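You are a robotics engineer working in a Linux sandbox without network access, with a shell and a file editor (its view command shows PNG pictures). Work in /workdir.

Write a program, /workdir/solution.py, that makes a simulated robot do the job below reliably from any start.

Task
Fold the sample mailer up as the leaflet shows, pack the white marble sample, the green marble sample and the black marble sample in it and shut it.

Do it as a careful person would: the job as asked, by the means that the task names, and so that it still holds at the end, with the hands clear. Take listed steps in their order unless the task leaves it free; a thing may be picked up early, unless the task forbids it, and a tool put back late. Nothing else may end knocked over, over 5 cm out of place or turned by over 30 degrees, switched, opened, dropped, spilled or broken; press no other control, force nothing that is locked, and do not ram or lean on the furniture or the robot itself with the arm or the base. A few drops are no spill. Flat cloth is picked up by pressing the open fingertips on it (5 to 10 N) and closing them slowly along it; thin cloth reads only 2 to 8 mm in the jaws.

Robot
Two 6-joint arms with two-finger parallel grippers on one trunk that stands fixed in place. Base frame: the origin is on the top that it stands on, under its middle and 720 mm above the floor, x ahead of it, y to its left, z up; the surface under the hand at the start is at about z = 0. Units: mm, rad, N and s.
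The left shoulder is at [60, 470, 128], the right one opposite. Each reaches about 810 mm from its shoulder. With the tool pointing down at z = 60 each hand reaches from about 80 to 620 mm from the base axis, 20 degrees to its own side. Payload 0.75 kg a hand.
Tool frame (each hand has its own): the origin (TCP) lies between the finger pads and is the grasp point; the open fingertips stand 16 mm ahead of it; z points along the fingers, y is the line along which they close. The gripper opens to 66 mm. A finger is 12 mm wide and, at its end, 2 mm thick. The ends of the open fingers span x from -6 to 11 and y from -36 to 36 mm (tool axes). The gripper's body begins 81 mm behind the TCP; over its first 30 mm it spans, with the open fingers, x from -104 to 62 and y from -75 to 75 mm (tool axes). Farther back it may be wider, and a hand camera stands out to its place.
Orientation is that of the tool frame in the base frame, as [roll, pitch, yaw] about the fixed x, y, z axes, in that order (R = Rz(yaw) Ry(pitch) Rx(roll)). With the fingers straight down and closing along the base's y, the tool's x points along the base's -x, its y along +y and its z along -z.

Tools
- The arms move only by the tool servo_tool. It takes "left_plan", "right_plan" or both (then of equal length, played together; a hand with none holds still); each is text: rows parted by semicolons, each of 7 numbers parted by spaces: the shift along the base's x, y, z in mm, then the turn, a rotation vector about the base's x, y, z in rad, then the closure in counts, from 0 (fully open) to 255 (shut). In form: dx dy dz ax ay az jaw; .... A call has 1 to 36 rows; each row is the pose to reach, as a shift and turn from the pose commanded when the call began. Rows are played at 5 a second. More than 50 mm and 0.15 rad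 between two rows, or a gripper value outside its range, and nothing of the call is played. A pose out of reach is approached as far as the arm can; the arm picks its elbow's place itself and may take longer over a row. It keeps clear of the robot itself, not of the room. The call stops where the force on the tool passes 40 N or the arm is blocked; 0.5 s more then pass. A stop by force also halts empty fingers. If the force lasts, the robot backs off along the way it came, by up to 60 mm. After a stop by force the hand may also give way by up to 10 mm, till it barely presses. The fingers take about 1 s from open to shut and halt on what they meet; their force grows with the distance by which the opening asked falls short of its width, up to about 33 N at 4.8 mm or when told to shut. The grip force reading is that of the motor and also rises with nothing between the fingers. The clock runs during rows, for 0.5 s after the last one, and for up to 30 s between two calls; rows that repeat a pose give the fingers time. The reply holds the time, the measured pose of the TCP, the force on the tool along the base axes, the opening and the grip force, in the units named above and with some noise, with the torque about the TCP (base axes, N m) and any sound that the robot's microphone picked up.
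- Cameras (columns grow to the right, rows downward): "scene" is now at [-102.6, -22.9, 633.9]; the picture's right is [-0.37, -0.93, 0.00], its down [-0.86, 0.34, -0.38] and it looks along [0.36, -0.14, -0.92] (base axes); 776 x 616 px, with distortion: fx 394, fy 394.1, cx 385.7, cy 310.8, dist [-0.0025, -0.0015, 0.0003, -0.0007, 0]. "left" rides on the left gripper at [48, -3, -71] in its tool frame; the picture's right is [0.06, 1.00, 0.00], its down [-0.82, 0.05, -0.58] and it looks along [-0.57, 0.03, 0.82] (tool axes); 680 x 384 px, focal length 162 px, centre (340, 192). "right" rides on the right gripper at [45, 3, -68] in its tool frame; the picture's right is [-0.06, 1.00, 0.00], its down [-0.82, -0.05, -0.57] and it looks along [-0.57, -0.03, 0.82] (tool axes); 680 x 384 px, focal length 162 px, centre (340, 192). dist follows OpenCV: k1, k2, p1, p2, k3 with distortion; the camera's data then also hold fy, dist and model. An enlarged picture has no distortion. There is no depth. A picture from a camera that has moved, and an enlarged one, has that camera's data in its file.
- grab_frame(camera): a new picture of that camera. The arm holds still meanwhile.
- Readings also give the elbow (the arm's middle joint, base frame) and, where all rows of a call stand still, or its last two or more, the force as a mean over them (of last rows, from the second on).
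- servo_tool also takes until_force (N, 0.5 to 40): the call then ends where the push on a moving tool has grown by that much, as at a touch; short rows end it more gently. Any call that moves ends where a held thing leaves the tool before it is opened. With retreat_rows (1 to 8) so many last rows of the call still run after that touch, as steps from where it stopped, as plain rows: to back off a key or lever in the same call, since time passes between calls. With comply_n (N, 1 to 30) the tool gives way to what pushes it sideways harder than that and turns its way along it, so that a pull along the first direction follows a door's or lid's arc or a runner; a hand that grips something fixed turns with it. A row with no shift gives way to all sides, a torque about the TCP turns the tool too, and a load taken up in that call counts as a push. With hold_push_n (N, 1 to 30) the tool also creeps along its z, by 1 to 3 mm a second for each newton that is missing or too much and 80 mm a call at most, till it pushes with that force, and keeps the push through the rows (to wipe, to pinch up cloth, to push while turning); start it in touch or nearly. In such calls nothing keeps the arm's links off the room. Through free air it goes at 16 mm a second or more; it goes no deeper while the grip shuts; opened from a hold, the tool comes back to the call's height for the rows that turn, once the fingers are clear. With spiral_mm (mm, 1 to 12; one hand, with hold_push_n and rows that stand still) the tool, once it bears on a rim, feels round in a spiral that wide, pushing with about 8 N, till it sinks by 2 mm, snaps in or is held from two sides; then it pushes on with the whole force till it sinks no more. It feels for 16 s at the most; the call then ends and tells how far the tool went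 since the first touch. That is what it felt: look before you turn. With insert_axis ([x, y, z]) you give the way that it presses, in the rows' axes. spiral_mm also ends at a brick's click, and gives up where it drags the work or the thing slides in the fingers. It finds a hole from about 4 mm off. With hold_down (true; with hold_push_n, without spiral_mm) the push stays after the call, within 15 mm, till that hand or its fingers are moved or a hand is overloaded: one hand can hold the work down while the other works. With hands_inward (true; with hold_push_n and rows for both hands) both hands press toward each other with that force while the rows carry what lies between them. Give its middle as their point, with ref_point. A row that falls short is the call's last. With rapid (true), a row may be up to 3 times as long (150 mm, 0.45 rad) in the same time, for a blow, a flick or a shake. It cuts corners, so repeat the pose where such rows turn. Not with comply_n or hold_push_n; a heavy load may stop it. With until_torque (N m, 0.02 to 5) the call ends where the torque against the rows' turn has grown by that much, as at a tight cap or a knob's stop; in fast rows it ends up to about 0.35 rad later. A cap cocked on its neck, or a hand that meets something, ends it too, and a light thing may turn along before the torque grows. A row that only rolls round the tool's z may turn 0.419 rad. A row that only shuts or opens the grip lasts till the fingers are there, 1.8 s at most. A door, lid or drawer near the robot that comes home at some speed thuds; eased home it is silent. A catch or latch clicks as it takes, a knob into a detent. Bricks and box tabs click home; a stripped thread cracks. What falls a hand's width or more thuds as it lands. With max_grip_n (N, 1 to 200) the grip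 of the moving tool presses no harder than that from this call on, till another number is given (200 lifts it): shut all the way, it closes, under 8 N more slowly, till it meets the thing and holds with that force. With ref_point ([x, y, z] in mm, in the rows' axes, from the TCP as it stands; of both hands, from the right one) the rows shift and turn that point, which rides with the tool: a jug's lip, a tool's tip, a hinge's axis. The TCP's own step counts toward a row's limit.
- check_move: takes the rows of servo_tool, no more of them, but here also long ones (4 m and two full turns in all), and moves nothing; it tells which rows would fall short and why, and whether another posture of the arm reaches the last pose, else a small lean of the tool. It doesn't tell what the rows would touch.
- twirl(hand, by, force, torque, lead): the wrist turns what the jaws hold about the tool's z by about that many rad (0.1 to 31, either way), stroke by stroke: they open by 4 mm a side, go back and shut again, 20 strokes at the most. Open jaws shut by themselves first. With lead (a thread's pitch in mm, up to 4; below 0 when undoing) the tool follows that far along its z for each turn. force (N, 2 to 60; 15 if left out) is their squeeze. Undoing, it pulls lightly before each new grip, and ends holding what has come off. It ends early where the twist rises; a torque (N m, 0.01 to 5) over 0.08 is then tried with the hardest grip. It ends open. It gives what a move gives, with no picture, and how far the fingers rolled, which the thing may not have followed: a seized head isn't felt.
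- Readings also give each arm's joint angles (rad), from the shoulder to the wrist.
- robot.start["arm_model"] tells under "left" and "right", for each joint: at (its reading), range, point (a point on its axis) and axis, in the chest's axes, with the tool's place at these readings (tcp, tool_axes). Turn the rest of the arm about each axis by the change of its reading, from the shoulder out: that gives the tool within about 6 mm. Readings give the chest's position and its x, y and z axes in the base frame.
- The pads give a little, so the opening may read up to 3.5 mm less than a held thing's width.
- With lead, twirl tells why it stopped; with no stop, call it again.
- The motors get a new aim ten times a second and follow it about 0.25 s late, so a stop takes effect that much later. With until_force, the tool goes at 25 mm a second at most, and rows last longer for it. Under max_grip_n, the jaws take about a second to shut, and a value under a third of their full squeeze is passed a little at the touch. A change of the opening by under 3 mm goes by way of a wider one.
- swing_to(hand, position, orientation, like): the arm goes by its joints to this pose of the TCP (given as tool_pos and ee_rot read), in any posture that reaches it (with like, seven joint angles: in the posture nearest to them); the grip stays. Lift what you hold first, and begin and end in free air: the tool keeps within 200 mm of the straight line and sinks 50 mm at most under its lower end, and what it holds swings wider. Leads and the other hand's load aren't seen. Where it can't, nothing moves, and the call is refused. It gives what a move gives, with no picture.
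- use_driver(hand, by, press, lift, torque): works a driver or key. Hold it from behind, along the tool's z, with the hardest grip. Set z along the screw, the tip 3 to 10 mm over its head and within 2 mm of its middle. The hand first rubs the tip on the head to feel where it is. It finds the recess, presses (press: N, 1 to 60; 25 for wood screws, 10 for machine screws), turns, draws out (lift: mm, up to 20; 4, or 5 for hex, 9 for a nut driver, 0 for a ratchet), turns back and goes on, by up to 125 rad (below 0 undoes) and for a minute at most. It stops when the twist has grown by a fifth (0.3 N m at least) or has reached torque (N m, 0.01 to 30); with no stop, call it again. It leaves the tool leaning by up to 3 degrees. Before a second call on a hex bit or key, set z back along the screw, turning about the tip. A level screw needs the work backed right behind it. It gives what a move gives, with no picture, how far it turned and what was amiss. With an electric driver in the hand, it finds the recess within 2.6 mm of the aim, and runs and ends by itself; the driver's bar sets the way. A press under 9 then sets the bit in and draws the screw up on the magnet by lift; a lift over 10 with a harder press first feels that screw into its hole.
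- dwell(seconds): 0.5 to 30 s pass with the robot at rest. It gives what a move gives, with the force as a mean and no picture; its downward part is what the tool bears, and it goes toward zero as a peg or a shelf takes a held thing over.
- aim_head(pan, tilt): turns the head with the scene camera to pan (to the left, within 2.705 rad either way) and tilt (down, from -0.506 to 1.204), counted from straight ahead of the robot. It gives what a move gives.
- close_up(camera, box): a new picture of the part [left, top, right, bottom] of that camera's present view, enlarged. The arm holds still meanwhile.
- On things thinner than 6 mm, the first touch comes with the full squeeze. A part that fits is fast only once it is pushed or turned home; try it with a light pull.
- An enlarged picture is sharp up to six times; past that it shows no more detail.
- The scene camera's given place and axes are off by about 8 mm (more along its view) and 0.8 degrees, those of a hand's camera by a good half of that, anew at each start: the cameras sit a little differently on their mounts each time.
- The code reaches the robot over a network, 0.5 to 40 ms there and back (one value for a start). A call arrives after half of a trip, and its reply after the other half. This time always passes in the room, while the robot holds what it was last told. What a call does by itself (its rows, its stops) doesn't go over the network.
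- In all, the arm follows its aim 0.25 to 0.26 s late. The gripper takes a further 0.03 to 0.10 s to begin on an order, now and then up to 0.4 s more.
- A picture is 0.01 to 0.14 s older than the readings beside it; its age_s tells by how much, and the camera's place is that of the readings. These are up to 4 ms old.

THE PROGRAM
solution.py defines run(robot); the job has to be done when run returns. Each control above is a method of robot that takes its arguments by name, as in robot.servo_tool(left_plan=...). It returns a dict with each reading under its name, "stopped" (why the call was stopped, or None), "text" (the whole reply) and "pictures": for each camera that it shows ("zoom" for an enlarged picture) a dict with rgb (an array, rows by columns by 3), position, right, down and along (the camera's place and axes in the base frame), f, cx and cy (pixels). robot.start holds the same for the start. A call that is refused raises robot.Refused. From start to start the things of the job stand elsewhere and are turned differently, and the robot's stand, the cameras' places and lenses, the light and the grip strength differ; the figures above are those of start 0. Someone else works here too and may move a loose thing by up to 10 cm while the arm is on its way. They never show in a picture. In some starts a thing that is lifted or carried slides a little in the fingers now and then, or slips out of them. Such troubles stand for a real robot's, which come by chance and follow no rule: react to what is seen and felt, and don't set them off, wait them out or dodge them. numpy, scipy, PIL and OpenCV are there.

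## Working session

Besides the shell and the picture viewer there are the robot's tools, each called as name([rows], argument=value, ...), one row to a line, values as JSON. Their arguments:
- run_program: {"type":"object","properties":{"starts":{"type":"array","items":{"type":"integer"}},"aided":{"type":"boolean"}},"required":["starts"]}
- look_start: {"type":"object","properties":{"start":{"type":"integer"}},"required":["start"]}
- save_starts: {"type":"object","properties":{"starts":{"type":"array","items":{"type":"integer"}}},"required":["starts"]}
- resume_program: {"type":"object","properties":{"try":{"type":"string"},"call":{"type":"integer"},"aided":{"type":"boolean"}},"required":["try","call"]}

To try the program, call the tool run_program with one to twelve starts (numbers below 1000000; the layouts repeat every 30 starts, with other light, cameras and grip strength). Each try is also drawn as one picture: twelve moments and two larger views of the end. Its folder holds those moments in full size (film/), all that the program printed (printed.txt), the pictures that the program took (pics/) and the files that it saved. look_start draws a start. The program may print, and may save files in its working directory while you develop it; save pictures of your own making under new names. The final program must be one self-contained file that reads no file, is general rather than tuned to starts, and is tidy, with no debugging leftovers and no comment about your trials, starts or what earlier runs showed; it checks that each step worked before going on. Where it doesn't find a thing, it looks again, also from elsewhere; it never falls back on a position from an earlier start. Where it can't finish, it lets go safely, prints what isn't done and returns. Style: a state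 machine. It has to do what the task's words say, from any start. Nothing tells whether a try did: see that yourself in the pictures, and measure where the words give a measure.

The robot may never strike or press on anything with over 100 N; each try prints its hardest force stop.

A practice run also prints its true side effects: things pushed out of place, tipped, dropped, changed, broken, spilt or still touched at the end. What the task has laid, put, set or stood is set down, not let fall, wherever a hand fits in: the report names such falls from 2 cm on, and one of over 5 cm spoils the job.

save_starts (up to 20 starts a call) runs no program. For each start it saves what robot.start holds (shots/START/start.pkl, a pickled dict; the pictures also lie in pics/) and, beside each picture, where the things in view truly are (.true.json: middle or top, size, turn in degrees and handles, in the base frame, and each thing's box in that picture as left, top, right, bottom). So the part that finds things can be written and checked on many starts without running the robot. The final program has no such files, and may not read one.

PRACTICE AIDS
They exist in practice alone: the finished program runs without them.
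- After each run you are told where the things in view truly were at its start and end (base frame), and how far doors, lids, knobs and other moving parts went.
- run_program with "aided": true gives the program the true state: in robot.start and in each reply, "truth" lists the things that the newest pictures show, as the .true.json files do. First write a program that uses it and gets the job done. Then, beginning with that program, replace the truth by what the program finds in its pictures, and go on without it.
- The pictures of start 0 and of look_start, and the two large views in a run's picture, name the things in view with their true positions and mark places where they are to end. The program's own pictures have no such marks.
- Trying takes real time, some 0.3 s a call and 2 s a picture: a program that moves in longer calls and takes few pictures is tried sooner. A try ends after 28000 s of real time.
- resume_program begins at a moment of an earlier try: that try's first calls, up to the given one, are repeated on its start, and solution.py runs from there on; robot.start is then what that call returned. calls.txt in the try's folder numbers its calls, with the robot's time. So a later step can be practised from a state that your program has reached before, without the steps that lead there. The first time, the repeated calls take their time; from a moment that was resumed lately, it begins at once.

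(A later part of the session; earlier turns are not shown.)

run_program(starts=[150,154,155,156,157,159,164,168,169,171,172,178])

```text
start 150: the program ran to its end; ended at 1219 s after 709 calls; force stops 0; side effects: none; picture: runs/069_start150/film.png
truly, at the start (base frame, mm): sample mailer middle [109.0, -279.0, 2.0], turned -107.0 degrees; marble sample middle [293.0, 80.0, 8.0], turned 5.0 degrees; sample mailer inside top [113.0, -280.0, 3.0], turned -107.0 degrees; marble sample middle [183.0, 76.0, 8.0], turned 133.0 degrees; marble sample middle [283.0, -63.0, 8.0], turned -33.0 degrees; sample mailer left inner wall middle [163.0, -105.0, 2.0], turned to 0.0 degrees (shut 90.0, open 0.0); sample mailer left wall top middle [154.0, -135.0, 2.0], turned to 0.0 degrees (shut 90.0, open 0.0); sample mailer left back ear middle [222.0, -198.0, 2.0], turned to 0.0 degrees (shut 90.0, open 0.0); sample mailer lid middle [271.0, -329.0, 2.0], turned to -0.0 degrees (shut 90.0, open 0.0); sample mailer left outer wall middle [144.0, -166.0, 2.0], turned to -0.0 degrees (shut 90.0, open 0.0); sample mailer tuck flap middle [348.0, -352.0, 2.0], turned to -0.0 degrees (shut 90.0, open 0.0); sample mailer left lid wing middle [301.0, -235.0, 2.0], turned to 0.0 degrees (shut 90.0, open 0.0); sample mailer right lid wing middle [243.0, -423.0, 2.0], turned to 0.0 degrees (shut 90.0, open 0.0); sample mailer back wall middle [191.0, -304.0, 2.0], turned to -0.0 degrees (shut 90.0, open 0.0); sample mailer right back ear middle [158.0, -408.0, 2.0], turned to 0.0 degrees (shut 90.0, open 0.0); sample mailer left front ear middle [61.0, -149.0, 2.0], turned to -0.0 degrees (shut 90.0, open 0.0)
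truly, at the end (base frame, mm): sample mailer middle [222.0, 4.0, 2.0], turned -87.0 degrees; sample mailer inside top [226.0, 4.0, 3.0], turned -87.0 degrees; barrel lid middle [295.0, 315.0, 13.0], turned -90.0 degrees; tumbler barrel middle [415.0, 425.0, 50.0], turned -90.0 degrees; bearing block middle [240.0, 585.0, 14.0], turned -93.0 degrees; thumb nut middle [395.0, 315.0, 8.0], turned 90.0 degrees; bearing block middle [240.0, 645.0, 14.0], turned -80.0 degrees; sample mailer left wall top middle [217.0, 89.0, 60.0], turned to 81.5 degrees (shut 90.0, open 0.0); sample mailer left outer wall middle [217.0, 92.0, 31.0], turned to 89.6 degrees (shut 90.0, open 0.0); sample mailer left inner wall middle [217.0, 85.0, 32.0], turned to 97.8 degrees (shut 90.0, open 0.0); sample mailer left front ear middle [185.0, 87.0, 30.0], turned to 89.5 degrees (shut 90.0, open 0.0); sample mailer left lid wing middle [221.0, 77.0, 36.0], turned to 100.1 degrees (shut 90.0, open 0.0); tumbler frame middle [365.0, 663.0, 48.0], turned -90.0 degrees; sample mailer right wall top middle [227.0, -81.0, 60.0], turned to 81.5 degrees (shut 90.0, open 0.0); leaflet middle [596.0, -225.0, 133.0], turned -97.0 degrees; sample mailer right outer wall middle [227.0, -84.0, 31.0], turned to 89.6 degrees (shut 90.0, open 0.0)
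truly, parts that move: sample mailer left inner wall turns from 90 (shut) to 0 (open) degrees: 0 at the start, 0 to 103.6 on the way, 97.8 at the end; sample mailer left wall top turns from 90 (shut) to 0 (open) degrees: 0 at the start, -0.2 to 90.5 on the way, 81.5 at the end; sample mailer left back ear turns from 90 (shut) to 0 (open) degrees: 0 at the start, -17.1 to 131.5 on the way, 89.5 at the end; sample mailer lid turns from 90 (shut) to 0 (open) degrees: -0 at the start, -0.1 to 94.1 on the way, 94.1 at the end; sample mailer left outer wall turns from 90 (shut) to 0 (open) degrees: -0 at the start, -0 to 89.9 on the way, 89.6 at the end; sample mailer tuck flap turns from 90 (shut) to 0 (open) degrees: -0 at the start, -8.5 to 115.1 on the way, 85.1 at the end; sample mailer left lid wing turns from 90 (shut) to 0 (open) degrees: 0 at the start, -2 to 168.9 on the way, 100.1 at the end; sample mailer right lid wing turns from 90 (shut) to 0 (open) degrees: 0 at the start, -2.9 to 168.6 on the way, 97.8 at the end
The mailer is folded, packed and shut.

start 154: the program ran to its end; ended at 1280 s after 728 calls; force stops 0; side effects: none; picture: runs/069_start154/film.png
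truly, at the start (base frame, mm): sample mailer middle [91.0, -269.0, 2.0], turned -108.0 degrees; marble sample middle [362.0, -88.0, 8.0], turned 136.0 degrees; sample mailer inside top [95.0, -270.0, 3.0], turned -108.0 degrees; marble sample middle [171.0, -30.0, 8.0], turned 154.0 degrees; marble sample middle [406.0, 58.0, 8.0], turned -23.0 degrees; sample mailer left inner wall middle [147.0, -96.0, 2.0], turned to 0.0 degrees (shut 90.0, open 0.0); sample mailer left wall top middle [138.0, -126.0, 2.0], turned to 0.0 degrees (shut 90.0, open 0.0); sample mailer tuck flap middle [329.0, -346.0, 2.0], turned to -0.0 degrees (shut 90.0, open 0.0); sample mailer left back ear middle [205.0, -190.0, 2.0], turned to 0.0 degrees (shut 90.0, open 0.0); sample mailer right lid wing middle [223.0, -415.0, 2.0], turned to 0.0 degrees (shut 90.0, open 0.0); sample mailer left outer wall middle [128.0, -157.0, 2.0], turned to -0.0 degrees (shut 90.0, open 0.0); sample mailer left lid wing middle [284.0, -228.0, 2.0], turned to 0.0 degrees (shut 90.0, open 0.0); sample mailer lid middle [252.0, -321.0, 2.0], turned to -0.0 degrees (shut 90.0, open 0.0); barrel lid middle [295.0, 265.0, 13.0], turned -90.0 degrees; sample mailer right back ear middle [137.0, -399.0, 2.0], turned to 0.0 degrees (shut 90.0, open 0.0); sample mailer left front ear middle [45.0, -138.0, 2.0], turned to -0.0 degrees (shut 90.0, open 0.0)
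truly, at the end (base frame, mm): sample mailer middle [218.0, 1.0, 2.0], turned -88.0 degrees; sample mailer inside top [222.0, 2.0, 3.0], turned -88.0 degrees; bearing block middle [240.0, 535.0, 14.0], turned -93.0 degrees; barrel lid middle [295.0, 271.0, 13.0], turned -89.0 degrees; tumbler barrel middle [415.0, 375.0, 50.0], turned -90.0 degrees; bearing block middle [240.0, 595.0, 14.0], turned -80.0 degrees; thumb nut middle [395.0, 265.0, 8.0], turned 90.0 degrees; bearing block middle [240.0, 655.0, 14.0], turned -98.0 degrees; tumbler frame middle [365.0, 613.0, 48.0], turned -90.0 degrees; sample mailer left wall top middle [215.0, 87.0, 60.0], turned to 79.4 degrees (shut 90.0, open 0.0); sample mailer left outer wall middle [215.0, 90.0, 31.0], turned to 89.6 degrees (shut 90.0, open 0.0); sample mailer left inner wall middle [215.0, 83.0, 32.0], turned to 99.8 degrees (shut 90.0, open 0.0); sample mailer left front ear middle [182.0, 85.0, 30.0], turned to 89.5 degrees (shut 90.0, open 0.0); leaflet middle [585.0, -275.0, 133.0], turned -98.0 degrees; sample mailer left lid wing middle [218.0, 75.0, 36.0], turned to 99.4 degrees (shut 90.0, open 0.0); bearing block middle [240.0, 715.0, 14.0], turned -85.0 degrees
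truly, parts that move: sample mailer left inner wall turns from 90 (shut) to 0 (open) degrees: 0 at the start, 0 to 109.9 on the way, 99.8 at the end; sample mailer left wall top turns from 90 (shut) to 0 (open) degrees: 0 at the start, -0.2 to 87.2 on the way, 79.4 at the end; sample mailer tuck flap turns from 90 (shut) to 0 (open) degrees: -0 at the start, -6.4 to 115.3 on the way, 85.3 at the end; sample mailer left back ear turns from 90 (shut) to 0 (open) degrees: 0 at the start, -12.6 to 122.1 on the way, 89.5 at the end; sample mailer right lid wing turns from 90 (shut) to 0 (open) degrees: 0 at the start, -2.8 to 164.9 on the way, 98.1 at the end; sample mailer left outer wall turns from 90 (shut) to 0 (open) degrees: -0 at the start, -0 to 90 on the way, 89.6 at the end; sample mailer left lid wing turns from 90 (shut) to 0 (open) degrees: 0 at the start, -4.8 to 167.2 on the way, 99.4 at the end; sample mailer lid turns from 90 (shut) to 0 (open) degrees: -0 at the start, -0.4 to 93.9 on the way, 93.9 at the end
The mailer is folded, packed and shut.

start 155: the program ran to its end; ended at 1448 s after 791 calls; force stops 0; side effects: none; picture: runs/069_start155/film.png
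truly, at the start (base frame, mm): sample mailer middle [175.0, -325.0, 2.0], turned -102.0 degrees; marble sample middle [102.0, 48.0, 8.0], turned -111.0 degrees; sample mailer inside top [179.0, -325.0, 3.0], turned -102.0 degrees; marble sample middle [265.0, -75.0, 8.0], turned -72.0 degrees; marble sample middle [292.0, 95.0, 8.0], turned -152.0 degrees; tumbler barrel middle [415.0, 425.0, 50.0], turned -90.0 degrees; sample mailer right lid wing middle [321.0, -457.0, 2.0], turned to 0.0 degrees (shut 90.0, open 0.0); sample mailer lid middle [341.0, -361.0, 2.0], turned to -0.0 degrees (shut 90.0, open 0.0); sample mailer tuck flap middle [419.0, -378.0, 2.0], turned to -0.0 degrees (shut 90.0, open 0.0); sample mailer right back ear middle [234.0, -450.0, 2.0], turned to 0.0 degrees (shut 90.0, open 0.0); thumb nut middle [395.0, 315.0, 8.0], turned 90.0 degrees; sample mailer back wall middle [259.0, -343.0, 2.0], turned to -0.0 degrees (shut 90.0, open 0.0); barrel lid middle [295.0, 315.0, 13.0], turned -90.0 degrees; tumbler frame middle [365.0, 663.0, 48.0], turned -90.0 degrees; sample mailer left lid wing middle [362.0, -265.0, 2.0], turned to 0.0 degrees (shut 90.0, open 0.0); sample mailer right outer wall middle [150.0, -439.0, 2.0], turned to -0.0 degrees (shut 90.0, open 0.0)
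truly, at the end (base frame, mm): sample mailer middle [228.0, 18.0, 2.0], turned -83.0 degrees; sample mailer inside top [232.0, 19.0, 3.0], turned -83.0 degrees; marble sample middle [234.0, 18.0, 11.0], turned -174.0 degrees; barrel lid middle [295.0, 315.0, 13.0], turned -90.0 degrees; tumbler barrel middle [415.0, 425.0, 50.0], turned -90.0 degrees; thumb nut middle [395.0, 315.0, 8.0], turned 90.0 degrees; bearing block middle [240.0, 585.0, 14.0], turned -93.0 degrees; bearing block middle [240.0, 645.0, 14.0], turned -80.0 degrees; sample mailer left wall top middle [218.0, 103.0, 60.0], turned to 80.2 degrees (shut 90.0, open 0.0); sample mailer left lid wing middle [217.0, 91.0, 74.0], turned to 100.0 degrees (shut 90.0, open 0.0); sample mailer left outer wall middle [218.0, 106.0, 31.0], turned to 89.6 degrees (shut 90.0, open 0.0); sample mailer left inner wall middle [219.0, 99.0, 32.0], turned to 99.0 degrees (shut 90.0, open 0.0); leaflet middle [554.0, -250.0, 133.0], turned -89.0 degrees; bearing block middle [240.0, 705.0, 14.0], turned -98.0 degrees; tumbler frame middle [365.0, 663.0, 48.0], turned -90.0 degrees; sample mailer lid middle [238.0, 19.0, 91.0], turned to 54.0 degrees (shut 90.0, open 0.0)
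truly, parts that move: sample mailer right lid wing turns from 90 (shut) to 0 (open) degrees: 0 at the start, -3 to 166.1 on the way, 95.9 at the end; sample mailer lid turns from 90 (shut) to 0 (open) degrees: -0 at the start, -0.1 to 87 on the way, 54 at the end; sample mailer tuck flap turns from 90 (shut) to 0 (open) degrees: -0 at the start, -7.9 to 116.2 on the way, 51.2 at the end; sample mailer right back ear turns from 90 (shut) to 0 (open) degrees: 0 at the start, -16.6 to 131.5 on the way, 89.5 at the end; sample mailer back wall turns from 90 (shut) to 0 (open) degrees: -0 at the start, -0.1 to 143.8 on the way, 91.3 at the end; sample mailer left lid wing turns from 90 (shut) to 0 (open) degrees: 0 at the start, -3.7 to 168.9 on the way, 100 at the end; sample mailer right outer wall turns from 90 (shut) to 0 (open) degrees: -0 at the start, -0.1 to 90 on the way, 89.6 at the end; sample mailer right wall top turns from 90 (shut) to 0 (open) degrees: 0 at the start, -0.2 to 97.5 on the way, 81.2 at the end
Not done: shutting the lid (it did not take).

start 156: the program ran to its end; ended at 1197 s after 696 calls; force stops 0; side effects: none; picture: runs/069_start156/film.png
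truly, at the start (base frame, mm): sample mailer middle [107.0, -240.0, 2.0], turned -114.0 degrees; marble sample middle [180.0, 37.0, 8.0], turned 163.0 degrees; sample mailer inside top [111.0, -242.0, 3.0], turned -114.0 degrees; marble sample middle [243.0, 137.0, 8.0], turned -84.0 degrees; marble sample middle [280.0, -41.0, 8.0], turned 115.0 degrees; sample mailer left inner wall middle [182.0, -75.0, 2.0], turned to 0.0 degrees (shut 90.0, open 0.0); sample mailer left wall top middle [169.0, -104.0, 2.0], turned to 0.0 degrees (shut 90.0, open 0.0); sample mailer left back ear middle [229.0, -175.0, 2.0], turned to 0.0 degrees (shut 90.0, open 0.0); sample mailer left outer wall middle [155.0, -133.0, 2.0], turned to -0.0 degrees (shut 90.0, open 0.0); sample mailer left lid wing middle [303.0, -221.0, 2.0], turned to 0.0 degrees (shut 90.0, open 0.0); sample mailer left front ear middle [76.0, -106.0, 2.0], turned to -0.0 degrees (shut 90.0, open 0.0); leaflet middle [561.0, -147.0, 133.0], turned -97.0 degrees; sample mailer tuck flap middle [335.0, -343.0, 2.0], turned to -0.0 degrees (shut 90.0, open 0.0); sample mailer right lid wing middle [222.0, -400.0, 2.0], turned to 0.0 degrees (shut 90.0, open 0.0); sample mailer back wall middle [185.0, -276.0, 2.0], turned to -0.0 degrees (shut 90.0, open 0.0); sample mailer lid middle [262.0, -310.0, 2.0], turned to -0.0 degrees (shut 90.0, open 0.0)
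truly, at the end (base frame, mm): sample mailer middle [205.0, 4.0, 2.0], turned -90.0 degrees; sample mailer inside top [209.0, 4.0, 3.0], turned -90.0 degrees; barrel lid middle [295.0, 315.0, 13.0], turned -90.0 degrees; tumbler barrel middle [415.0, 425.0, 50.0], turned -90.0 degrees; thumb nut middle [395.0, 315.0, 8.0], turned 90.0 degrees; bearing block middle [240.0, 585.0, 14.0], turned -93.0 degrees; bearing block middle [240.0, 645.0, 14.0], turned -80.0 degrees; sample mailer left wall top middle [204.0, 89.0, 60.0], turned to 80.7 degrees (shut 90.0, open 0.0); sample mailer left outer wall middle [204.0, 92.0, 31.0], turned to 89.6 degrees (shut 90.0, open 0.0); sample mailer left inner wall middle [204.0, 85.0, 32.0], turned to 98.5 degrees (shut 90.0, open 0.0); sample mailer left front ear middle [172.0, 88.0, 30.0], turned to 89.5 degrees (shut 90.0, open 0.0); sample mailer left lid wing middle [209.0, 77.0, 36.0], turned to 100.1 degrees (shut 90.0, open 0.0); tumbler frame middle [365.0, 663.0, 48.0], turned -90.0 degrees; sample mailer right wall top middle [205.0, -82.0, 60.0], turned to 81.4 degrees (shut 90.0, open 0.0); sample mailer right outer wall middle [205.0, -85.0, 31.0], turned to 89.6 degrees (shut 90.0, open 0.0); sample mailer right inner wall middle [205.0, -78.0, 32.0], turned to 97.8 degrees (shut 90.0, open 0.0)
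truly, parts that move: sample mailer left inner wall turns from 90 (shut) to 0 (open) degrees: 0 at the start, 0 to 109.6 on the way, 98.5 at the end; sample mailer left wall top turns from 90 (shut) to 0 (open) degrees: 0 at the start, -0.2 to 91.9 on the way, 80.7 at the end; sample mailer left back ear turns from 90 (shut) to 0 (open) degrees: 0 at the start, -16.2 to 130.4 on the way, 89.5 at the end; sample mailer left outer wall turns from 90 (shut) to 0 (open) degrees: -0 at the start, -0.1 to 90 on the way, 89.6 at the end; sample mailer left lid wing turns from 90 (shut) to 0 (open) degrees: 0 at the start, -4.1 to 168 on the way, 100.1 at the end; sample mailer left front ear turns from 90 (shut) to 0 (open) degrees: -0 at the start, -36.5 to 135.3 on the way, 89.5 at the end; sample mailer tuck flap turns from 90 (shut) to 0 (open) degrees: -0 at the start, -6.3 to 111 on the way, 83.8 at the end; sample mailer right lid wing turns from 90 (shut) to 0 (open) degrees: 0 at the start, -2.7 to 168.9 on the way, 98.7 at the end
The mailer is folded, packed and shut.

start 157: the program ran to its end; ended at 1214 s after 719 calls; force stops 0; side effects: none; picture: runs/069_start157/film.png
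truly, at the start (base frame, mm): sample mailer middle [138.0, -279.0, 2.0], turned -87.0 degrees; marble sample middle [316.0, -68.0, 8.0], turned 75.0 degrees; sample mailer inside top [142.0, -279.0, 3.0], turned -87.0 degrees; marble sample middle [328.0, 143.0, 8.0], turned 67.0 degrees; marble sample middle [212.0, -38.0, 8.0], turned 68.0 degrees; tumbler barrel middle [415.0, 425.0, 50.0], turned -90.0 degrees; thumb nut middle [395.0, 315.0, 8.0], turned 90.0 degrees; barrel lid middle [295.0, 315.0, 13.0], turned -90.0 degrees; tumbler frame middle [365.0, 663.0, 48.0], turned -90.0 degrees; leaflet middle [628.0, 640.0, 133.0], turned -90.0 degrees; bearing block middle [240.0, 705.0, 14.0], turned -98.0 degrees; sample mailer right lid wing middle [312.0, -370.0, 2.0], turned to 0.0 degrees (shut 90.0, open 0.0); sample mailer right back ear middle [227.0, -385.0, 2.0], turned to 0.0 degrees (shut 90.0, open 0.0); sample mailer lid middle [307.0, -272.0, 2.0], turned to -0.0 degrees (shut 90.0, open 0.0); bearing block middle [240.0, 765.0, 14.0], turned -85.0 degrees; sample mailer right inner wall middle [146.0, -461.0, 2.0], turned to 0.0 degrees (shut 90.0, open 0.0)
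truly, at the end (base frame, mm): sample mailer middle [221.0, 0.0, 2.0], turned -88.0 degrees; sample mailer inside top [225.0, 1.0, 3.0], turned -88.0 degrees; barrel lid middle [295.0, 315.0, 13.0], turned -90.0 degrees; tumbler barrel middle [415.0, 425.0, 50.0], turned -90.0 degrees; thumb nut middle [395.0, 315.0, 8.0], turned 90.0 degrees; bearing block middle [240.0, 585.0, 14.0], turned -93.0 degrees; bearing block middle [240.0, 645.0, 14.0], turned -80.0 degrees; sample mailer left wall top middle [218.0, 86.0, 60.0], turned to 80.2 degrees (shut 90.0, open 0.0); sample mailer left outer wall middle [218.0, 89.0, 31.0], turned to 89.6 degrees (shut 90.0, open 0.0); sample mailer left inner wall middle [218.0, 82.0, 32.0], turned to 98.9 degrees (shut 90.0, open 0.0); sample mailer left front ear middle [186.0, 85.0, 30.0], turned to 89.5 degrees (shut 90.0, open 0.0); bearing block middle [240.0, 705.0, 14.0], turned -98.0 degrees; sample mailer left lid wing middle [219.0, 74.0, 36.0], turned to 100.5 degrees (shut 90.0, open 0.0); tumbler frame middle [365.0, 663.0, 48.0], turned -90.0 degrees; leaflet middle [557.0, -192.0, 133.0], turned -90.0 degrees; sample mailer right wall top middle [223.0, -85.0, 60.0], turned to 82.8 degrees (shut 90.0, open 0.0)
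truly, parts that move: sample mailer right lid wing turns from 90 (shut) to 0 (open) degrees: 0 at the start, -2.9 to 167.4 on the way, 99.6 at the end; sample mailer right back ear turns from 90 (shut) to 0 (open) degrees: 0 at the start, -15.1 to 132.4 on the way, 89.5 at the end; sample mailer lid turns from 90 (shut) to 0 (open) degrees: -0 at the start, -0.1 to 91.1 on the way, 91.1 at the end; sample mailer right inner wall turns from 90 (shut) to 0 (open) degrees: 0 at the start, 0 to 109.9 on the way, 96.5 at the end; sample mailer right wall top turns from 90 (shut) to 0 (open) degrees: 0 at the start, -0.2 to 95.1 on the way, 82.8 at the end; sample mailer tuck flap turns from 90 (shut) to 0 (open) degrees: -0 at the start, -9.9 to 116.2 on the way, 88.5 at the end; sample mailer right outer wall turns from 90 (shut) to 0 (open) degrees: -0 at the start, -0.2 to 90.3 on the way, 89.6 at the end; sample mailer back wall turns from 90 (shut) to 0 (open) degrees: -0 at the start, -0 to 143.4 on the way, 91.3 at the end
The mailer is folded, packed and shut.

start 159: the program ran to its end; ended at 1193 s after 681 calls; force stops 0; side effects: none; picture: runs/069_start159/film.png
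truly, at the start (base frame, mm): sample mailer middle [185.0, -263.0, 2.0], turned -123.0 degrees; marble sample middle [194.0, 81.0, 8.0], turned 9.0 degrees; sample mailer inside top [189.0, -265.0, 3.0], turned -123.0 degrees; marble sample middle [247.0, -27.0, 8.0], turned 71.0 degrees; marble sample middle [332.0, 52.0, 8.0], turned 104.0 degrees; sample mailer left inner wall middle [285.0, -111.0, 2.0], turned to 0.0 degrees (shut 90.0, open 0.0); sample mailer left wall top middle [267.0, -137.0, 2.0], turned to 0.0 degrees (shut 90.0, open 0.0); sample mailer tuck flap middle [394.0, -400.0, 2.0], turned to -0.0 degrees (shut 90.0, open 0.0); sample mailer right lid wing middle [274.0, -438.0, 2.0], turned to 0.0 degrees (shut 90.0, open 0.0); sample mailer lid middle [327.0, -356.0, 2.0], turned to -0.0 degrees (shut 90.0, open 0.0); sample mailer left front ear middle [175.0, -125.0, 2.0], turned to -0.0 degrees (shut 90.0, open 0.0); sample mailer left outer wall middle [250.0, -164.0, 2.0], turned to -0.0 degrees (shut 90.0, open 0.0); sample mailer right back ear middle [195.0, -401.0, 2.0], turned to 0.0 degrees (shut 90.0, open 0.0); sample mailer back wall middle [257.0, -310.0, 2.0], turned to 0.0 degrees (shut 90.0, open 0.0); sample mailer left back ear middle [316.0, -217.0, 2.0], turned to 0.0 degrees (shut 90.0, open 0.0); sample mailer left lid wing middle [382.0, -274.0, 2.0], turned to 0.0 degrees (shut 90.0, open 0.0)
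truly, at the end (base frame, mm): sample mailer middle [207.0, 0.0, 2.0], turned -89.0 degrees; sample mailer inside top [211.0, 0.0, 3.0], turned -89.0 degrees; barrel lid middle [295.0, 315.0, 13.0], turned -90.0 degrees; tumbler barrel middle [415.0, 425.0, 50.0], turned -90.0 degrees; bearing block middle [240.0, 585.0, 14.0], turned -93.0 degrees; thumb nut middle [395.0, 315.0, 8.0], turned 90.0 degrees; bearing block middle [240.0, 645.0, 14.0], turned -80.0 degrees; sample mailer left wall top middle [205.0, 85.0, 60.0], turned to 80.1 degrees (shut 90.0, open 0.0); sample mailer left outer wall middle [205.0, 88.0, 31.0], turned to 89.6 degrees (shut 90.0, open 0.0); sample mailer left inner wall middle [205.0, 81.0, 32.0], turned to 99.1 degrees (shut 90.0, open 0.0); bearing block middle [240.0, 705.0, 14.0], turned -98.0 degrees; sample mailer left front ear middle [173.0, 84.0, 30.0], turned to 89.5 degrees (shut 90.0, open 0.0); sample mailer left lid wing middle [209.0, 73.0, 36.0], turned to 98.8 degrees (shut 90.0, open 0.0); tumbler frame middle [365.0, 663.0, 48.0], turned -90.0 degrees; sample mailer right wall top middle [209.0, -86.0, 60.0], turned to 82.2 degrees (shut 90.0, open 0.0); sample mailer right outer wall middle [209.0, -89.0, 31.0], turned to 89.5 degrees (shut 90.0, open 0.0)
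truly, parts that move: sample mailer left inner wall turns from 90 (shut) to 0 (open) degrees: 0 at the start, 0 to 110.1 on the way, 99.1 at the end; sample mailer left wall top turns from 90 (shut) to 0 (open) degrees: 0 at the start, -0.4 to 91.2 on the way, 80.1 at the end; sample mailer tuck flap turns from 90 (shut) to 0 (open) degrees: -0 at the start, -7.8 to 112.6 on the way, 85.2 at the end; sample mailer right lid wing turns from 90 (shut) to 0 (open) degrees: 0 at the start, -2.8 to 167.2 on the way, 98.9 at the end; sample mailer lid turns from 90 (shut) to 0 (open) degrees: -0 at the start, -0.1 to 94.1 on the way, 94 at the end; sample mailer left front ear turns from 90 (shut) to 0 (open) degrees: -0 at the start, -38.9 to 134.3 on the way, 89.5 at the end; sample mailer left outer wall turns from 90 (shut) to 0 (open) degrees: -0 at the start, -0 to 90.2 on the way, 89.6 at the end; sample mailer right back ear turns from 90 (shut) to 0 (open) degrees: 0 at the start, -19.2 to 131.6 on the way, 89.5 at the end
The mailer is folded, packed and shut.

start 164: the program ran to its end; ended at 1168 s after 665 calls; force stops 0; side effects: none; picture: runs/069_start164/film.png
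truly, at the start (base frame, mm): sample mailer middle [48.0, -274.0, 2.0], turned -102.0 degrees; marble sample middle [243.0, 7.0, 8.0], turned -78.0 degrees; sample mailer inside top [52.0, -275.0, 3.0], turned -102.0 degrees; marble sample middle [275.0, -87.0, 8.0], turned -58.0 degrees; marble sample middle [370.0, 44.0, 8.0], turned -60.0 degrees; tumbler barrel middle [415.0, 425.0, 50.0], turned -90.0 degrees; thumb nut middle [395.0, 315.0, 8.0], turned 90.0 degrees; barrel lid middle [295.0, 315.0, 13.0], turned -90.0 degrees; sample mailer tuck flap middle [292.0, -327.0, 2.0], turned to -0.0 degrees (shut 90.0, open 0.0); bearing block middle [240.0, 585.0, 14.0], turned -93.0 degrees; tumbler frame middle [365.0, 663.0, 48.0], turned -90.0 degrees; sample mailer right lid wing middle [193.0, -406.0, 2.0], turned to 0.0 degrees (shut 90.0, open 0.0); leaflet middle [628.0, 640.0, 133.0], turned -90.0 degrees; bearing block middle [240.0, 645.0, 14.0], turned -80.0 degrees; sample mailer lid middle [213.0, -310.0, 2.0], turned to -0.0 degrees (shut 90.0, open 0.0); bearing block middle [240.0, 705.0, 14.0], turned -98.0 degrees
truly, at the end (base frame, mm): sample mailer middle [209.0, -2.0, 2.0], turned -88.0 degrees; sample mailer inside top [213.0, -2.0, 3.0], turned -88.0 degrees; barrel lid middle [295.0, 315.0, 13.0], turned -90.0 degrees; tumbler barrel middle [415.0, 425.0, 50.0], turned -90.0 degrees; bearing block middle [240.0, 585.0, 14.0], turned -93.0 degrees; thumb nut middle [395.0, 315.0, 8.0], turned 90.0 degrees; bearing block middle [240.0, 645.0, 14.0], turned -80.0 degrees; sample mailer left wall top middle [206.0, 83.0, 60.0], turned to 81.4 degrees (shut 90.0, open 0.0); sample mailer left outer wall middle [206.0, 86.0, 31.0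], turned to 89.6 degrees (shut 90.0, open 0.0); bearing block middle [240.0, 705.0, 14.0], turned -98.0 degrees; sample mailer left inner wall middle [206.0, 79.0, 32.0], turned to 97.8 degrees (shut 90.0, open 0.0); sample mailer left front ear middle [174.0, 82.0, 30.0], turned to 89.5 degrees (shut 90.0, open 0.0); sample mailer left lid wing middle [209.0, 71.0, 36.0], turned to 100.2 degrees (shut 90.0, open 0.0); tumbler frame middle [365.0, 663.0, 48.0], turned -90.0 degrees; sample mailer right wall top middle [212.0, -87.0, 60.0], turned to 79.6 degrees (shut 90.0, open 0.0); sample mailer right outer wall middle [212.0, -91.0, 31.0], turned to 89.6 degrees (shut 90.0, open 0.0)
truly, parts that move: sample mailer tuck flap turns from 90 (shut) to 0 (open) degrees: -0 at the start, -10.1 to 110.7 on the way, 85.8 at the end; sample mailer right lid wing turns from 90 (shut) to 0 (open) degrees: 0 at the start, -2.9 to 164.8 on the way, 97.8 at the end; sample mailer lid turns from 90 (shut) to 0 (open) degrees: -0 at the start, -0.1 to 93.6 on the way, 93.5 at the end; sample mailer right back ear turns from 90 (shut) to 0 (open) degrees: 0 at the start, -22.8 to 128.7 on the way, 89.5 at the end; sample mailer back wall turns from 90 (shut) to 0 (open) degrees: -0 at the start, -0 to 146.3 on the way, 88.9 at the end; sample mailer left lid wing turns from 90 (shut) to 0 (open) degrees: 0 at the start, -4.4 to 168.5 on the way, 100.2 at the end; sample mailer left inner wall turns from 90 (shut) to 0 (open) degrees: 0 at the start, 0 to 109.5 on the way, 97.8 at the end; sample mailer left back ear turns from 90 (shut) to 0 (open) degrees: 0 at the start, -22.8 to 130.9 on the way, 89.5 at the end
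The mailer is folded, packed and shut.

start 168: the program ran to its end; ended at 1180 s after 681 calls; force stops 0; side effects: none; picture: runs/069_start168/film.png
truly, at the start (base frame, mm): sample mailer middle [143.0, -210.0, 2.0], turned -106.0 degrees; marble sample middle [257.0, 136.0, 8.0], turned -43.0 degrees; sample mailer inside top [147.0, -211.0, 3.0], turned -106.0 degrees; marble sample middle [310.0, -71.0, 8.0], turned 71.0 degrees; marble sample middle [406.0, 108.0, 8.0], turned 40.0 degrees; sample mailer tuck flap middle [383.0, -279.0, 2.0], turned to -0.0 degrees (shut 90.0, open 0.0); sample mailer left inner wall middle [193.0, -35.0, 2.0], turned to 0.0 degrees (shut 90.0, open 0.0); sample mailer right lid wing middle [280.0, -351.0, 2.0], turned to 0.0 degrees (shut 90.0, open 0.0); sample mailer left back ear middle [254.0, -127.0, 2.0], turned to 0.0 degrees (shut 90.0, open 0.0); sample mailer left wall top middle [185.0, -65.0, 2.0], turned to 0.0 degrees (shut 90.0, open 0.0); sample mailer left lid wing middle [334.0, -162.0, 2.0], turned to 0.0 degrees (shut 90.0, open 0.0); sample mailer lid middle [306.0, -256.0, 2.0], turned to -0.0 degrees (shut 90.0, open 0.0); sample mailer left outer wall middle [176.0, -97.0, 2.0], turned to -0.0 degrees (shut 90.0, open 0.0); sample mailer right back ear middle [194.0, -338.0, 2.0], turned to 0.0 degrees (shut 90.0, open 0.0); leaflet middle [605.0, -178.0, 133.0], turned -97.0 degrees; thumb nut middle [395.0, 315.0, 8.0], turned 90.0 degrees
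truly, at the end (base frame, mm): sample mailer middle [216.0, 1.0, 2.0], turned -86.0 degrees; sample mailer inside top [220.0, 1.0, 3.0], turned -86.0 degrees; barrel lid middle [295.0, 315.0, 13.0], turned -90.0 degrees; tumbler barrel middle [415.0, 425.0, 50.0], turned -90.0 degrees; thumb nut middle [395.0, 315.0, 8.0], turned 90.0 degrees; bearing block middle [240.0, 585.0, 14.0], turned -93.0 degrees; bearing block middle [240.0, 645.0, 14.0], turned -80.0 degrees; sample mailer left wall top middle [210.0, 86.0, 60.0], turned to 80.2 degrees (shut 90.0, open 0.0); sample mailer left outer wall middle [210.0, 89.0, 31.0], turned to 89.6 degrees (shut 90.0, open 0.0); sample mailer left inner wall middle [210.0, 82.0, 32.0], turned to 99.0 degrees (shut 90.0, open 0.0); bearing block middle [240.0, 705.0, 14.0], turned -98.0 degrees; sample mailer left front ear middle [177.0, 83.0, 30.0], turned to 89.5 degrees (shut 90.0, open 0.0); sample mailer left lid wing middle [215.0, 75.0, 36.0], turned to 99.3 degrees (shut 90.0, open 0.0); tumbler frame middle [365.0, 663.0, 48.0], turned -90.0 degrees; sample mailer right wall top middle [222.0, -84.0, 60.0], turned to 81.9 degrees (shut 90.0, open 0.0); sample mailer right outer wall middle [222.0, -87.0, 31.0], turned to 89.5 degrees (shut 90.0, open 0.0)
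truly, parts that move: sample mailer tuck flap turns from 90 (shut) to 0 (open) degrees: -0 at the start, -5.7 to 112.5 on the way, 83.5 at the end; sample mailer left inner wall turns from 90 (shut) to 0 (open) degrees: 0 at the start, 0 to 108.9 on the way, 99 at the end; sample mailer right lid wing turns from 90 (shut) to 0 (open) degrees: 0 at the start, -2.8 to 165.8 on the way, 98.6 at the end; sample mailer left back ear turns from 90 (shut) to 0 (open) degrees: 0 at the start, -20.6 to 125.6 on the way, 89.5 at the end; sample mailer left wall top turns from 90 (shut) to 0 (open) degrees: 0 at the start, -0.3 to 90.8 on the way, 80.2 at the end; sample mailer left lid wing turns from 90 (shut) to 0 (open) degrees: 0 at the start, -3 to 171.3 on the way, 99.3 at the end; sample mailer lid turns from 90 (shut) to 0 (open) degrees: -0 at the start, -0.2 to 95.5 on the way, 95.4 at the end; sample mailer left outer wall turns from 90 (shut) to 0 (open) degrees: -0 at the start, -0.1 to 89.8 on the way, 89.6 at the end
The mailer is folded, packed and shut.

start 169: the program ran to its end; ended at 1279 s after 751 calls; force stops 0; side effects: none; picture: runs/069_start169/film.png
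truly, at the start (base frame, mm): sample mailer middle [215.0, -337.0, 2.0], turned 163.0 degrees; marble sample middle [10.0, -150.0, 8.0], turned -53.0 degrees; sample mailer inside top [213.0, -341.0, 3.0], turned 163.0 degrees; marble sample middle [289.0, -99.0, 8.0], turned 78.0 degrees; marble sample middle [187.0, -23.0, 8.0], turned -10.0 degrees; tumbler barrel middle [415.0, 325.0, 50.0], turned -90.0 degrees; tumbler frame middle [365.0, 563.0, 48.0], turned -90.0 degrees; sample mailer left back ear middle [294.0, -450.0, 2.0], turned to 0.0 degrees (shut 90.0, open 0.0); sample mailer left outer wall middle [327.0, -372.0, 2.0], turned to -0.0 degrees (shut 90.0, open 0.0); sample mailer left wall top middle [358.0, -382.0, 2.0], turned to 0.0 degrees (shut 90.0, open 0.0); sample mailer left inner wall middle [388.0, -391.0, 2.0], turned to 0.0 degrees (shut 90.0, open 0.0); sample mailer left lid wing middle [257.0, -529.0, 2.0], turned to 0.0 degrees (shut 90.0, open 0.0); sample mailer back wall middle [189.0, -418.0, 2.0], turned to -0.0 degrees (shut 90.0, open 0.0); leaflet middle [629.0, 540.0, 133.0], turned -90.0 degrees; bearing block middle [240.0, 485.0, 14.0], turned -93.0 degrees; sample mailer lid middle [164.0, -498.0, 2.0], turned to -0.0 degrees (shut 90.0, open 0.0)
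truly, at the end (base frame, mm): sample mailer middle [209.0, -28.0, 2.0], turned -89.0 degrees; sample mailer inside top [213.0, -28.0, 3.0], turned -89.0 degrees; bearing block middle [240.0, 485.0, 14.0], turned -93.0 degrees; bearing block middle [240.0, 545.0, 14.0], turned -80.0 degrees; tumbler barrel middle [415.0, 325.0, 50.0], turned -90.0 degrees; barrel lid middle [294.0, 231.0, 13.0], turned -93.0 degrees; bearing block middle [240.0, 605.0, 14.0], turned -98.0 degrees; tumbler frame middle [365.0, 563.0, 48.0], turned -90.0 degrees; thumb nut middle [395.0, 215.0, 8.0], turned 90.0 degrees; bearing block middle [240.0, 665.0, 14.0], turned -85.0 degrees; leaflet middle [557.0, -287.0, 133.0], turned -83.0 degrees; sample mailer right wall top middle [211.0, -114.0, 60.0], turned to 82.0 degrees (shut 90.0, open 0.0); gear guard middle [245.0, 730.0, 33.0], turned -84.0 degrees; sample mailer left wall top middle [207.0, 57.0, 60.0], turned to 81.2 degrees (shut 90.0, open 0.0); sample mailer right outer wall middle [211.0, -117.0, 31.0], turned to 89.6 degrees (shut 90.0, open 0.0); sample mailer right inner wall middle [211.0, -110.0, 32.0], turned to 97.2 degrees (shut 90.0, open 0.0)
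truly, parts that move: sample mailer left back ear turns from 90 (shut) to 0 (open) degrees: 0 at the start, -22.5 to 129.3 on the way, 89.5 at the end; sample mailer left outer wall turns from 90 (shut) to 0 (open) degrees: -0 at the start, -0.1 to 90.3 on the way, 89.6 at the end; sample mailer left wall top turns from 90 (shut) to 0 (open) degrees: 0 at the start, -0.3 to 92.7 on the way, 81.2 at the end; sample mailer left inner wall turns from 90 (shut) to 0 (open) degrees: 0 at the start, 0 to 109.6 on the way, 98 at the end; sample mailer left lid wing turns from 90 (shut) to 0 (open) degrees: 0 at the start, -2.4 to 168.2 on the way, 99.6 at the end; sample mailer back wall turns from 90 (shut) to 0 (open) degrees: -0 at the start, -0.1 to 146.2 on the way, 88.4 at the end; sample mailer lid turns from 90 (shut) to 0 (open) degrees: -0 at the start, -0.4 to 94.1 on the way, 94 at the end; sample mailer left front ear turns from 90 (shut) to 0 (open) degrees: -0 at the start, -38.8 to 135.8 on the way, 89.5 at the end
The mailer is folded, packed and shut.

start 171: the program ran to its end; ended at 1354 s after 819 calls; force stops 0; side effects: none; picture: runs/069_start171/film.png
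truly, at the start (base frame, mm): sample mailer middle [117.0, -240.0, 2.0], turned -100.0 degrees; marble sample middle [357.0, -85.0, 8.0], turned -18.0 degrees; sample mailer inside top [121.0, -241.0, 3.0], turned -100.0 degrees; marble sample middle [98.0, 36.0, 8.0], turned 167.0 degrees; marble sample middle [240.0, -90.0, 8.0], turned 0.0 degrees; tumbler barrel middle [415.0, 425.0, 50.0], turned -90.0 degrees; thumb nut middle [395.0, 315.0, 8.0], turned 90.0 degrees; barrel lid middle [295.0, 315.0, 13.0], turned -90.0 degrees; tumbler frame middle [365.0, 663.0, 48.0], turned -90.0 degrees; leaflet middle [628.0, 640.0, 133.0], turned -90.0 degrees; sample mailer right lid wing middle [267.0, -368.0, 2.0], turned to 0.0 degrees (shut 90.0, open 0.0); sample mailer tuck flap middle [363.0, -286.0, 2.0], turned to -0.0 degrees (shut 90.0, open 0.0); bearing block middle [240.0, 705.0, 14.0], turned -98.0 degrees; sample mailer right back ear middle [180.0, -364.0, 2.0], turned to 0.0 degrees (shut 90.0, open 0.0); sample mailer lid middle [284.0, -271.0, 2.0], turned to -0.0 degrees (shut 90.0, open 0.0); sample mailer back wall middle [202.0, -256.0, 2.0], turned to -0.0 degrees (shut 90.0, open 0.0)
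truly, at the end (base frame, mm): sample mailer middle [185.0, 0.0, 2.0], turned -89.0 degrees; sample mailer inside top [189.0, 0.0, 3.0], turned -89.0 degrees; barrel lid middle [295.0, 315.0, 13.0], turned -90.0 degrees; tumbler barrel middle [415.0, 425.0, 50.0], turned -90.0 degrees; bearing block middle [240.0, 585.0, 14.0], turned -93.0 degrees; thumb nut middle [395.0, 315.0, 8.0], turned 90.0 degrees; bearing block middle [240.0, 645.0, 14.0], turned -80.0 degrees; sample mailer left wall top middle [183.0, 85.0, 60.0], turned to 81.0 degrees (shut 90.0, open 0.0); bearing block middle [240.0, 705.0, 14.0], turned -98.0 degrees; sample mailer left outer wall middle [183.0, 88.0, 31.0], turned to 89.6 degrees (shut 90.0, open 0.0); tumbler frame middle [365.0, 663.0, 48.0], turned -90.0 degrees; sample mailer left inner wall middle [183.0, 81.0, 32.0], turned to 98.2 degrees (shut 90.0, open 0.0); sample mailer left front ear middle [151.0, 84.0, 30.0], turned to 89.5 degrees (shut 90.0, open 0.0); sample mailer left lid wing middle [186.0, 73.0, 36.0], turned to 100.5 degrees (shut 90.0, open 0.0); sample mailer right wall top middle [187.0, -86.0, 60.0], turned to 82.8 degrees (shut 90.0, open 0.0); sample mailer right outer wall middle [187.0, -89.0, 31.0], turned to 89.5 degrees (shut 90.0, open 0.0)
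truly, parts that move: sample mailer right lid wing turns from 90 (shut) to 0 (open) degrees: 0 at the start, -3.1 to 169.9 on the way, 100.7 at the end; sample mailer tuck flap turns from 90 (shut) to 0 (open) degrees: -0 at the start, -4.9 to 108.4 on the way, 85.6 at the end; sample mailer right back ear turns from 90 (shut) to 0 (open) degrees: 0 at the start, -16.2 to 132.1 on the way, 89.5 at the end; sample mailer lid turns from 90 (shut) to 0 (open) degrees: -0 at the start, -0.4 to 93.8 on the way, 93.7 at the end; sample mailer back wall turns from 90 (shut) to 0 (open) degrees: -0 at the start, -0.1 to 143.7 on the way, 88.7 at the end; sample mailer right outer wall turns from 90 (shut) to 0 (open) degrees: -0 at the start, -0.1 to 90.5 on the way, 89.5 at the end; sample mailer left lid wing turns from 90 (shut) to 0 (open) degrees: 0 at the start, -1.5 to 169.3 on the way, 100.5 at the end; sample mailer right wall top turns from 90 (shut) to 0 (open) degrees: 0 at the start, -0.3 to 98.5 on the way, 82.8 at the end
The mailer is folded, packed and shut.

start 172: the program ran to its end; ended at 1203 s after 714 calls; force stops 1, the hardest at 42 N; side effects: none; picture: runs/069_start172/film.png
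truly, at the start (base frame, mm): sample mailer middle [35.0, -254.0, 2.0], turned -93.0 degrees; marble sample middle [123.0, 72.0, 8.0], turned -92.0 degrees; sample mailer inside top [39.0, -254.0, 3.0], turned -93.0 degrees; marble sample middle [320.0, -77.0, 8.0], turned -84.0 degrees; marble sample middle [233.0, 36.0, 8.0], turned -48.0 degrees; tumbler barrel middle [415.0, 425.0, 50.0], turned -90.0 degrees; thumb nut middle [395.0, 315.0, 8.0], turned 90.0 degrees; barrel lid middle [295.0, 315.0, 13.0], turned -90.0 degrees; tumbler frame middle [365.0, 663.0, 48.0], turned -90.0 degrees; sample mailer tuck flap middle [284.0, -268.0, 2.0], turned to -0.0 degrees (shut 90.0, open 0.0); sample mailer right lid wing middle [199.0, -362.0, 2.0], turned to 0.0 degrees (shut 90.0, open 0.0); leaflet middle [629.0, 640.0, 133.0], turned -90.0 degrees; bearing block middle [240.0, 645.0, 14.0], turned -80.0 degrees; sample mailer lid middle [204.0, -264.0, 2.0], turned to -0.0 degrees (shut 90.0, open 0.0); bearing block middle [240.0, 705.0, 14.0], turned -98.0 degrees; sample mailer right back ear middle [113.0, -369.0, 2.0], turned to 0.0 degrees (shut 90.0, open 0.0)
truly, at the end (base frame, mm): sample mailer middle [225.0, -1.0, 2.0], turned -87.0 degrees; sample mailer inside top [229.0, 0.0, 3.0], turned -87.0 degrees; barrel lid middle [295.0, 315.0, 13.0], turned -90.0 degrees; tumbler barrel middle [415.0, 425.0, 50.0], turned -90.0 degrees; bearing block middle [240.0, 585.0, 14.0], turned -93.0 degrees; thumb nut middle [395.0, 315.0, 8.0], turned 90.0 degrees; bearing block middle [240.0, 645.0, 14.0], turned -80.0 degrees; sample mailer left wall top middle [220.0, 85.0, 60.0], turned to 82.4 degrees (shut 90.0, open 0.0); sample mailer left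 outer wall middle [220.0, 88.0, 31.0], turned to 89.6 degrees (shut 90.0, open 0.0); bearing block middle [240.0, 705.0, 14.0], turned -98.0 degrees; sample mailer left inner wall middle [221.0, 81.0, 32.0], turned to 96.9 degrees (shut 90.0, open 0.0); sample mailer left lid wing middle [224.0, 73.0, 36.0], turned to 98.4 degrees (shut 90.0, open 0.0); tumbler frame middle [365.0, 663.0, 48.0], turned -90.0 degrees; sample mailer right wall top middle [230.0, -86.0, 60.0], turned to 81.6 degrees (shut 90.0, open 0.0); sample mailer right outer wall middle [230.0, -89.0, 31.0], turned to 89.6 degrees (shut 90.0, open 0.0); sample mailer right inner wall middle [230.0, -82.0, 32.0], turned to 97.6 degrees (shut 90.0, open 0.0)
truly, parts that move: sample mailer tuck flap turns from 90 (shut) to 0 (open) degrees: -0 at the start, -7.7 to 108.5 on the way, 85.8 at the end; sample mailer right lid wing turns from 90 (shut) to 0 (open) degrees: 0 at the start, -2.8 to 168.8 on the way, 100.3 at the end; sample mailer lid turns from 90 (shut) to 0 (open) degrees: -0 at the start, -0.4 to 93.5 on the way, 93.5 at the end; sample mailer right back ear turns from 90 (shut) to 0 (open) degrees: 0 at the start, -20.1 to 127.4 on the way, 89.5 at the end; sample mailer back wall turns from 90 (shut) to 0 (open) degrees: -0 at the start, -0 to 145.2 on the way, 88.9 at the end; sample mailer right outer wall turns from 90 (shut) to 0 (open) degrees: -0 at the start, -0.1 to 90.2 on the way, 89.6 at the end; sample mailer left lid wing turns from 90 (shut) to 0 (open) degrees: 0 at the start, -5 to 169.1 on the way, 98.4 at the end; sample mailer right wall top turns from 90 (shut) to 0 (open) degrees: 0 at the start, -0.2 to 97.7 on the way, 81.6 at the end
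The mailer is folded, packed and shut.

start 178: the program ran to its end; ended at 1243 s after 720 calls; force stops 0; side effects: none; picture: runs/069_start178/film.png
truly, at the start (base frame, mm): sample mailer middle [183.0, -208.0, 2.0], turned -88.0 degrees; marble sample middle [243.0, 157.0, 8.0], turned -119.0 degrees; sample mailer inside top [187.0, -208.0, 3.0], turned -88.0 degrees; marble sample middle [297.0, -30.0, 8.0], turned 33.0 degrees; marble sample middle [409.0, 49.0, 8.0], turned -36.0 degrees; sample mailer right lid wing middle [357.0, -299.0, 2.0], turned to 0.0 degrees (shut 90.0, open 0.0); sample mailer lid middle [352.0, -201.0, 2.0], turned to -0.0 degrees (shut 90.0, open 0.0); sample mailer tuck flap middle [433.0, -198.0, 2.0], turned to -0.0 degrees (shut 90.0, open 0.0); sample mailer right back ear middle [271.0, -314.0, 2.0], turned to 0.0 degrees (shut 90.0, open 0.0); sample mailer back wall middle [269.0, -205.0, 2.0], turned to -0.0 degrees (shut 90.0, open 0.0); sample mailer left lid wing middle [350.0, -103.0, 2.0], turned to 0.0 degrees (shut 90.0, open 0.0); leaflet middle [577.0, -143.0, 133.0], turned -90.0 degrees; sample mailer left back ear middle [263.0, -95.0, 2.0], turned to 0.0 degrees (shut 90.0, open 0.0); sample mailer left inner wall middle [176.0, -26.0, 2.0], turned to 0.0 degrees (shut 90.0, open 0.0); sample mailer left wall top middle [177.0, -58.0, 2.0], turned to 0.0 degrees (shut 90.0, open 0.0); sample mailer right outer wall middle [188.0, -325.0, 2.0], turned to -0.0 degrees (shut 90.0, open 0.0)
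truly, at the end (base frame, mm): sample mailer middle [221.0, -9.0, 2.0], turned -85.0 degrees; sample mailer inside top [225.0, -9.0, 3.0], turned -85.0 degrees; barrel lid middle [295.0, 315.0, 13.0], turned -90.0 degrees; tumbler barrel middle [415.0, 425.0, 50.0], turned -90.0 degrees; thumb nut middle [395.0, 315.0, 8.0], turned 90.0 degrees; bearing block middle [240.0, 585.0, 14.0], turned -93.0 degrees; bearing block middle [240.0, 645.0, 14.0], turned -80.0 degrees; sample mailer left wall top middle [214.0, 75.0, 60.0], turned to 80.4 degrees (shut 90.0, open 0.0); sample mailer left outer wall middle [213.0, 79.0, 31.0], turned to 89.6 degrees (shut 90.0, open 0.0); bearing block middle [240.0, 705.0, 14.0], turned -98.0 degrees; tumbler frame middle [365.0, 663.0, 48.0], turned -90.0 degrees; sample mailer left inner wall middle [214.0, 72.0, 32.0], turned to 98.8 degrees (shut 90.0, open 0.0); sample mailer left front ear middle [181.0, 73.0, 30.0], turned to 89.5 degrees (shut 90.0, open 0.0); sample mailer left lid wing middle [218.0, 64.0, 36.0], turned to 98.9 degrees (shut 90.0, open 0.0); sample mailer right wall top middle [228.0, -94.0, 60.0], turned to 80.8 degrees (shut 90.0, open 0.0); sample mailer right outer wall middle [228.0, -98.0, 31.0], turned to 89.6 degrees (shut 90.0, open 0.0)
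truly, parts that move: sample mailer right lid wing turns from 90 (shut) to 0 (open) degrees: 0 at the start, -3.8 to 166.8 on the way, 99.8 at the end; sample mailer lid turns from 90 (shut) to 0 (open) degrees: -0 at the start, -0.1 to 94.4 on the way, 94.3 at the end; sample mailer tuck flap turns from 90 (shut) to 0 (open) degrees: -0 at the start, -8.8 to 106.7 on the way, 84.8 at the end; sample mailer right back ear turns from 90 (shut) to 0 (open) degrees: 0 at the start, -25 to 130.3 on the way, 89.5 at the end; sample mailer back wall turns from 90 (shut) to 0 (open) degrees: -0 at the start, -0 to 147.1 on the way, 88.1 at the end; sample mailer left lid wing turns from 90 (shut) to 0 (open) degrees: 0 at the start, -5.4 to 167.7 on the way, 98.9 at the end; sample mailer left back ear turns from 90 (shut) to 0 (open) degrees: 0 at the start, -25 to 125.3 on the way, 89.5 at the end; sample mailer left inner wall turns from 90 (shut) to 0 (open) degrees: 0 at the start, 0 to 108.1 on the way, 98.8 at the end
The mailer is folded, packed and shut.
```

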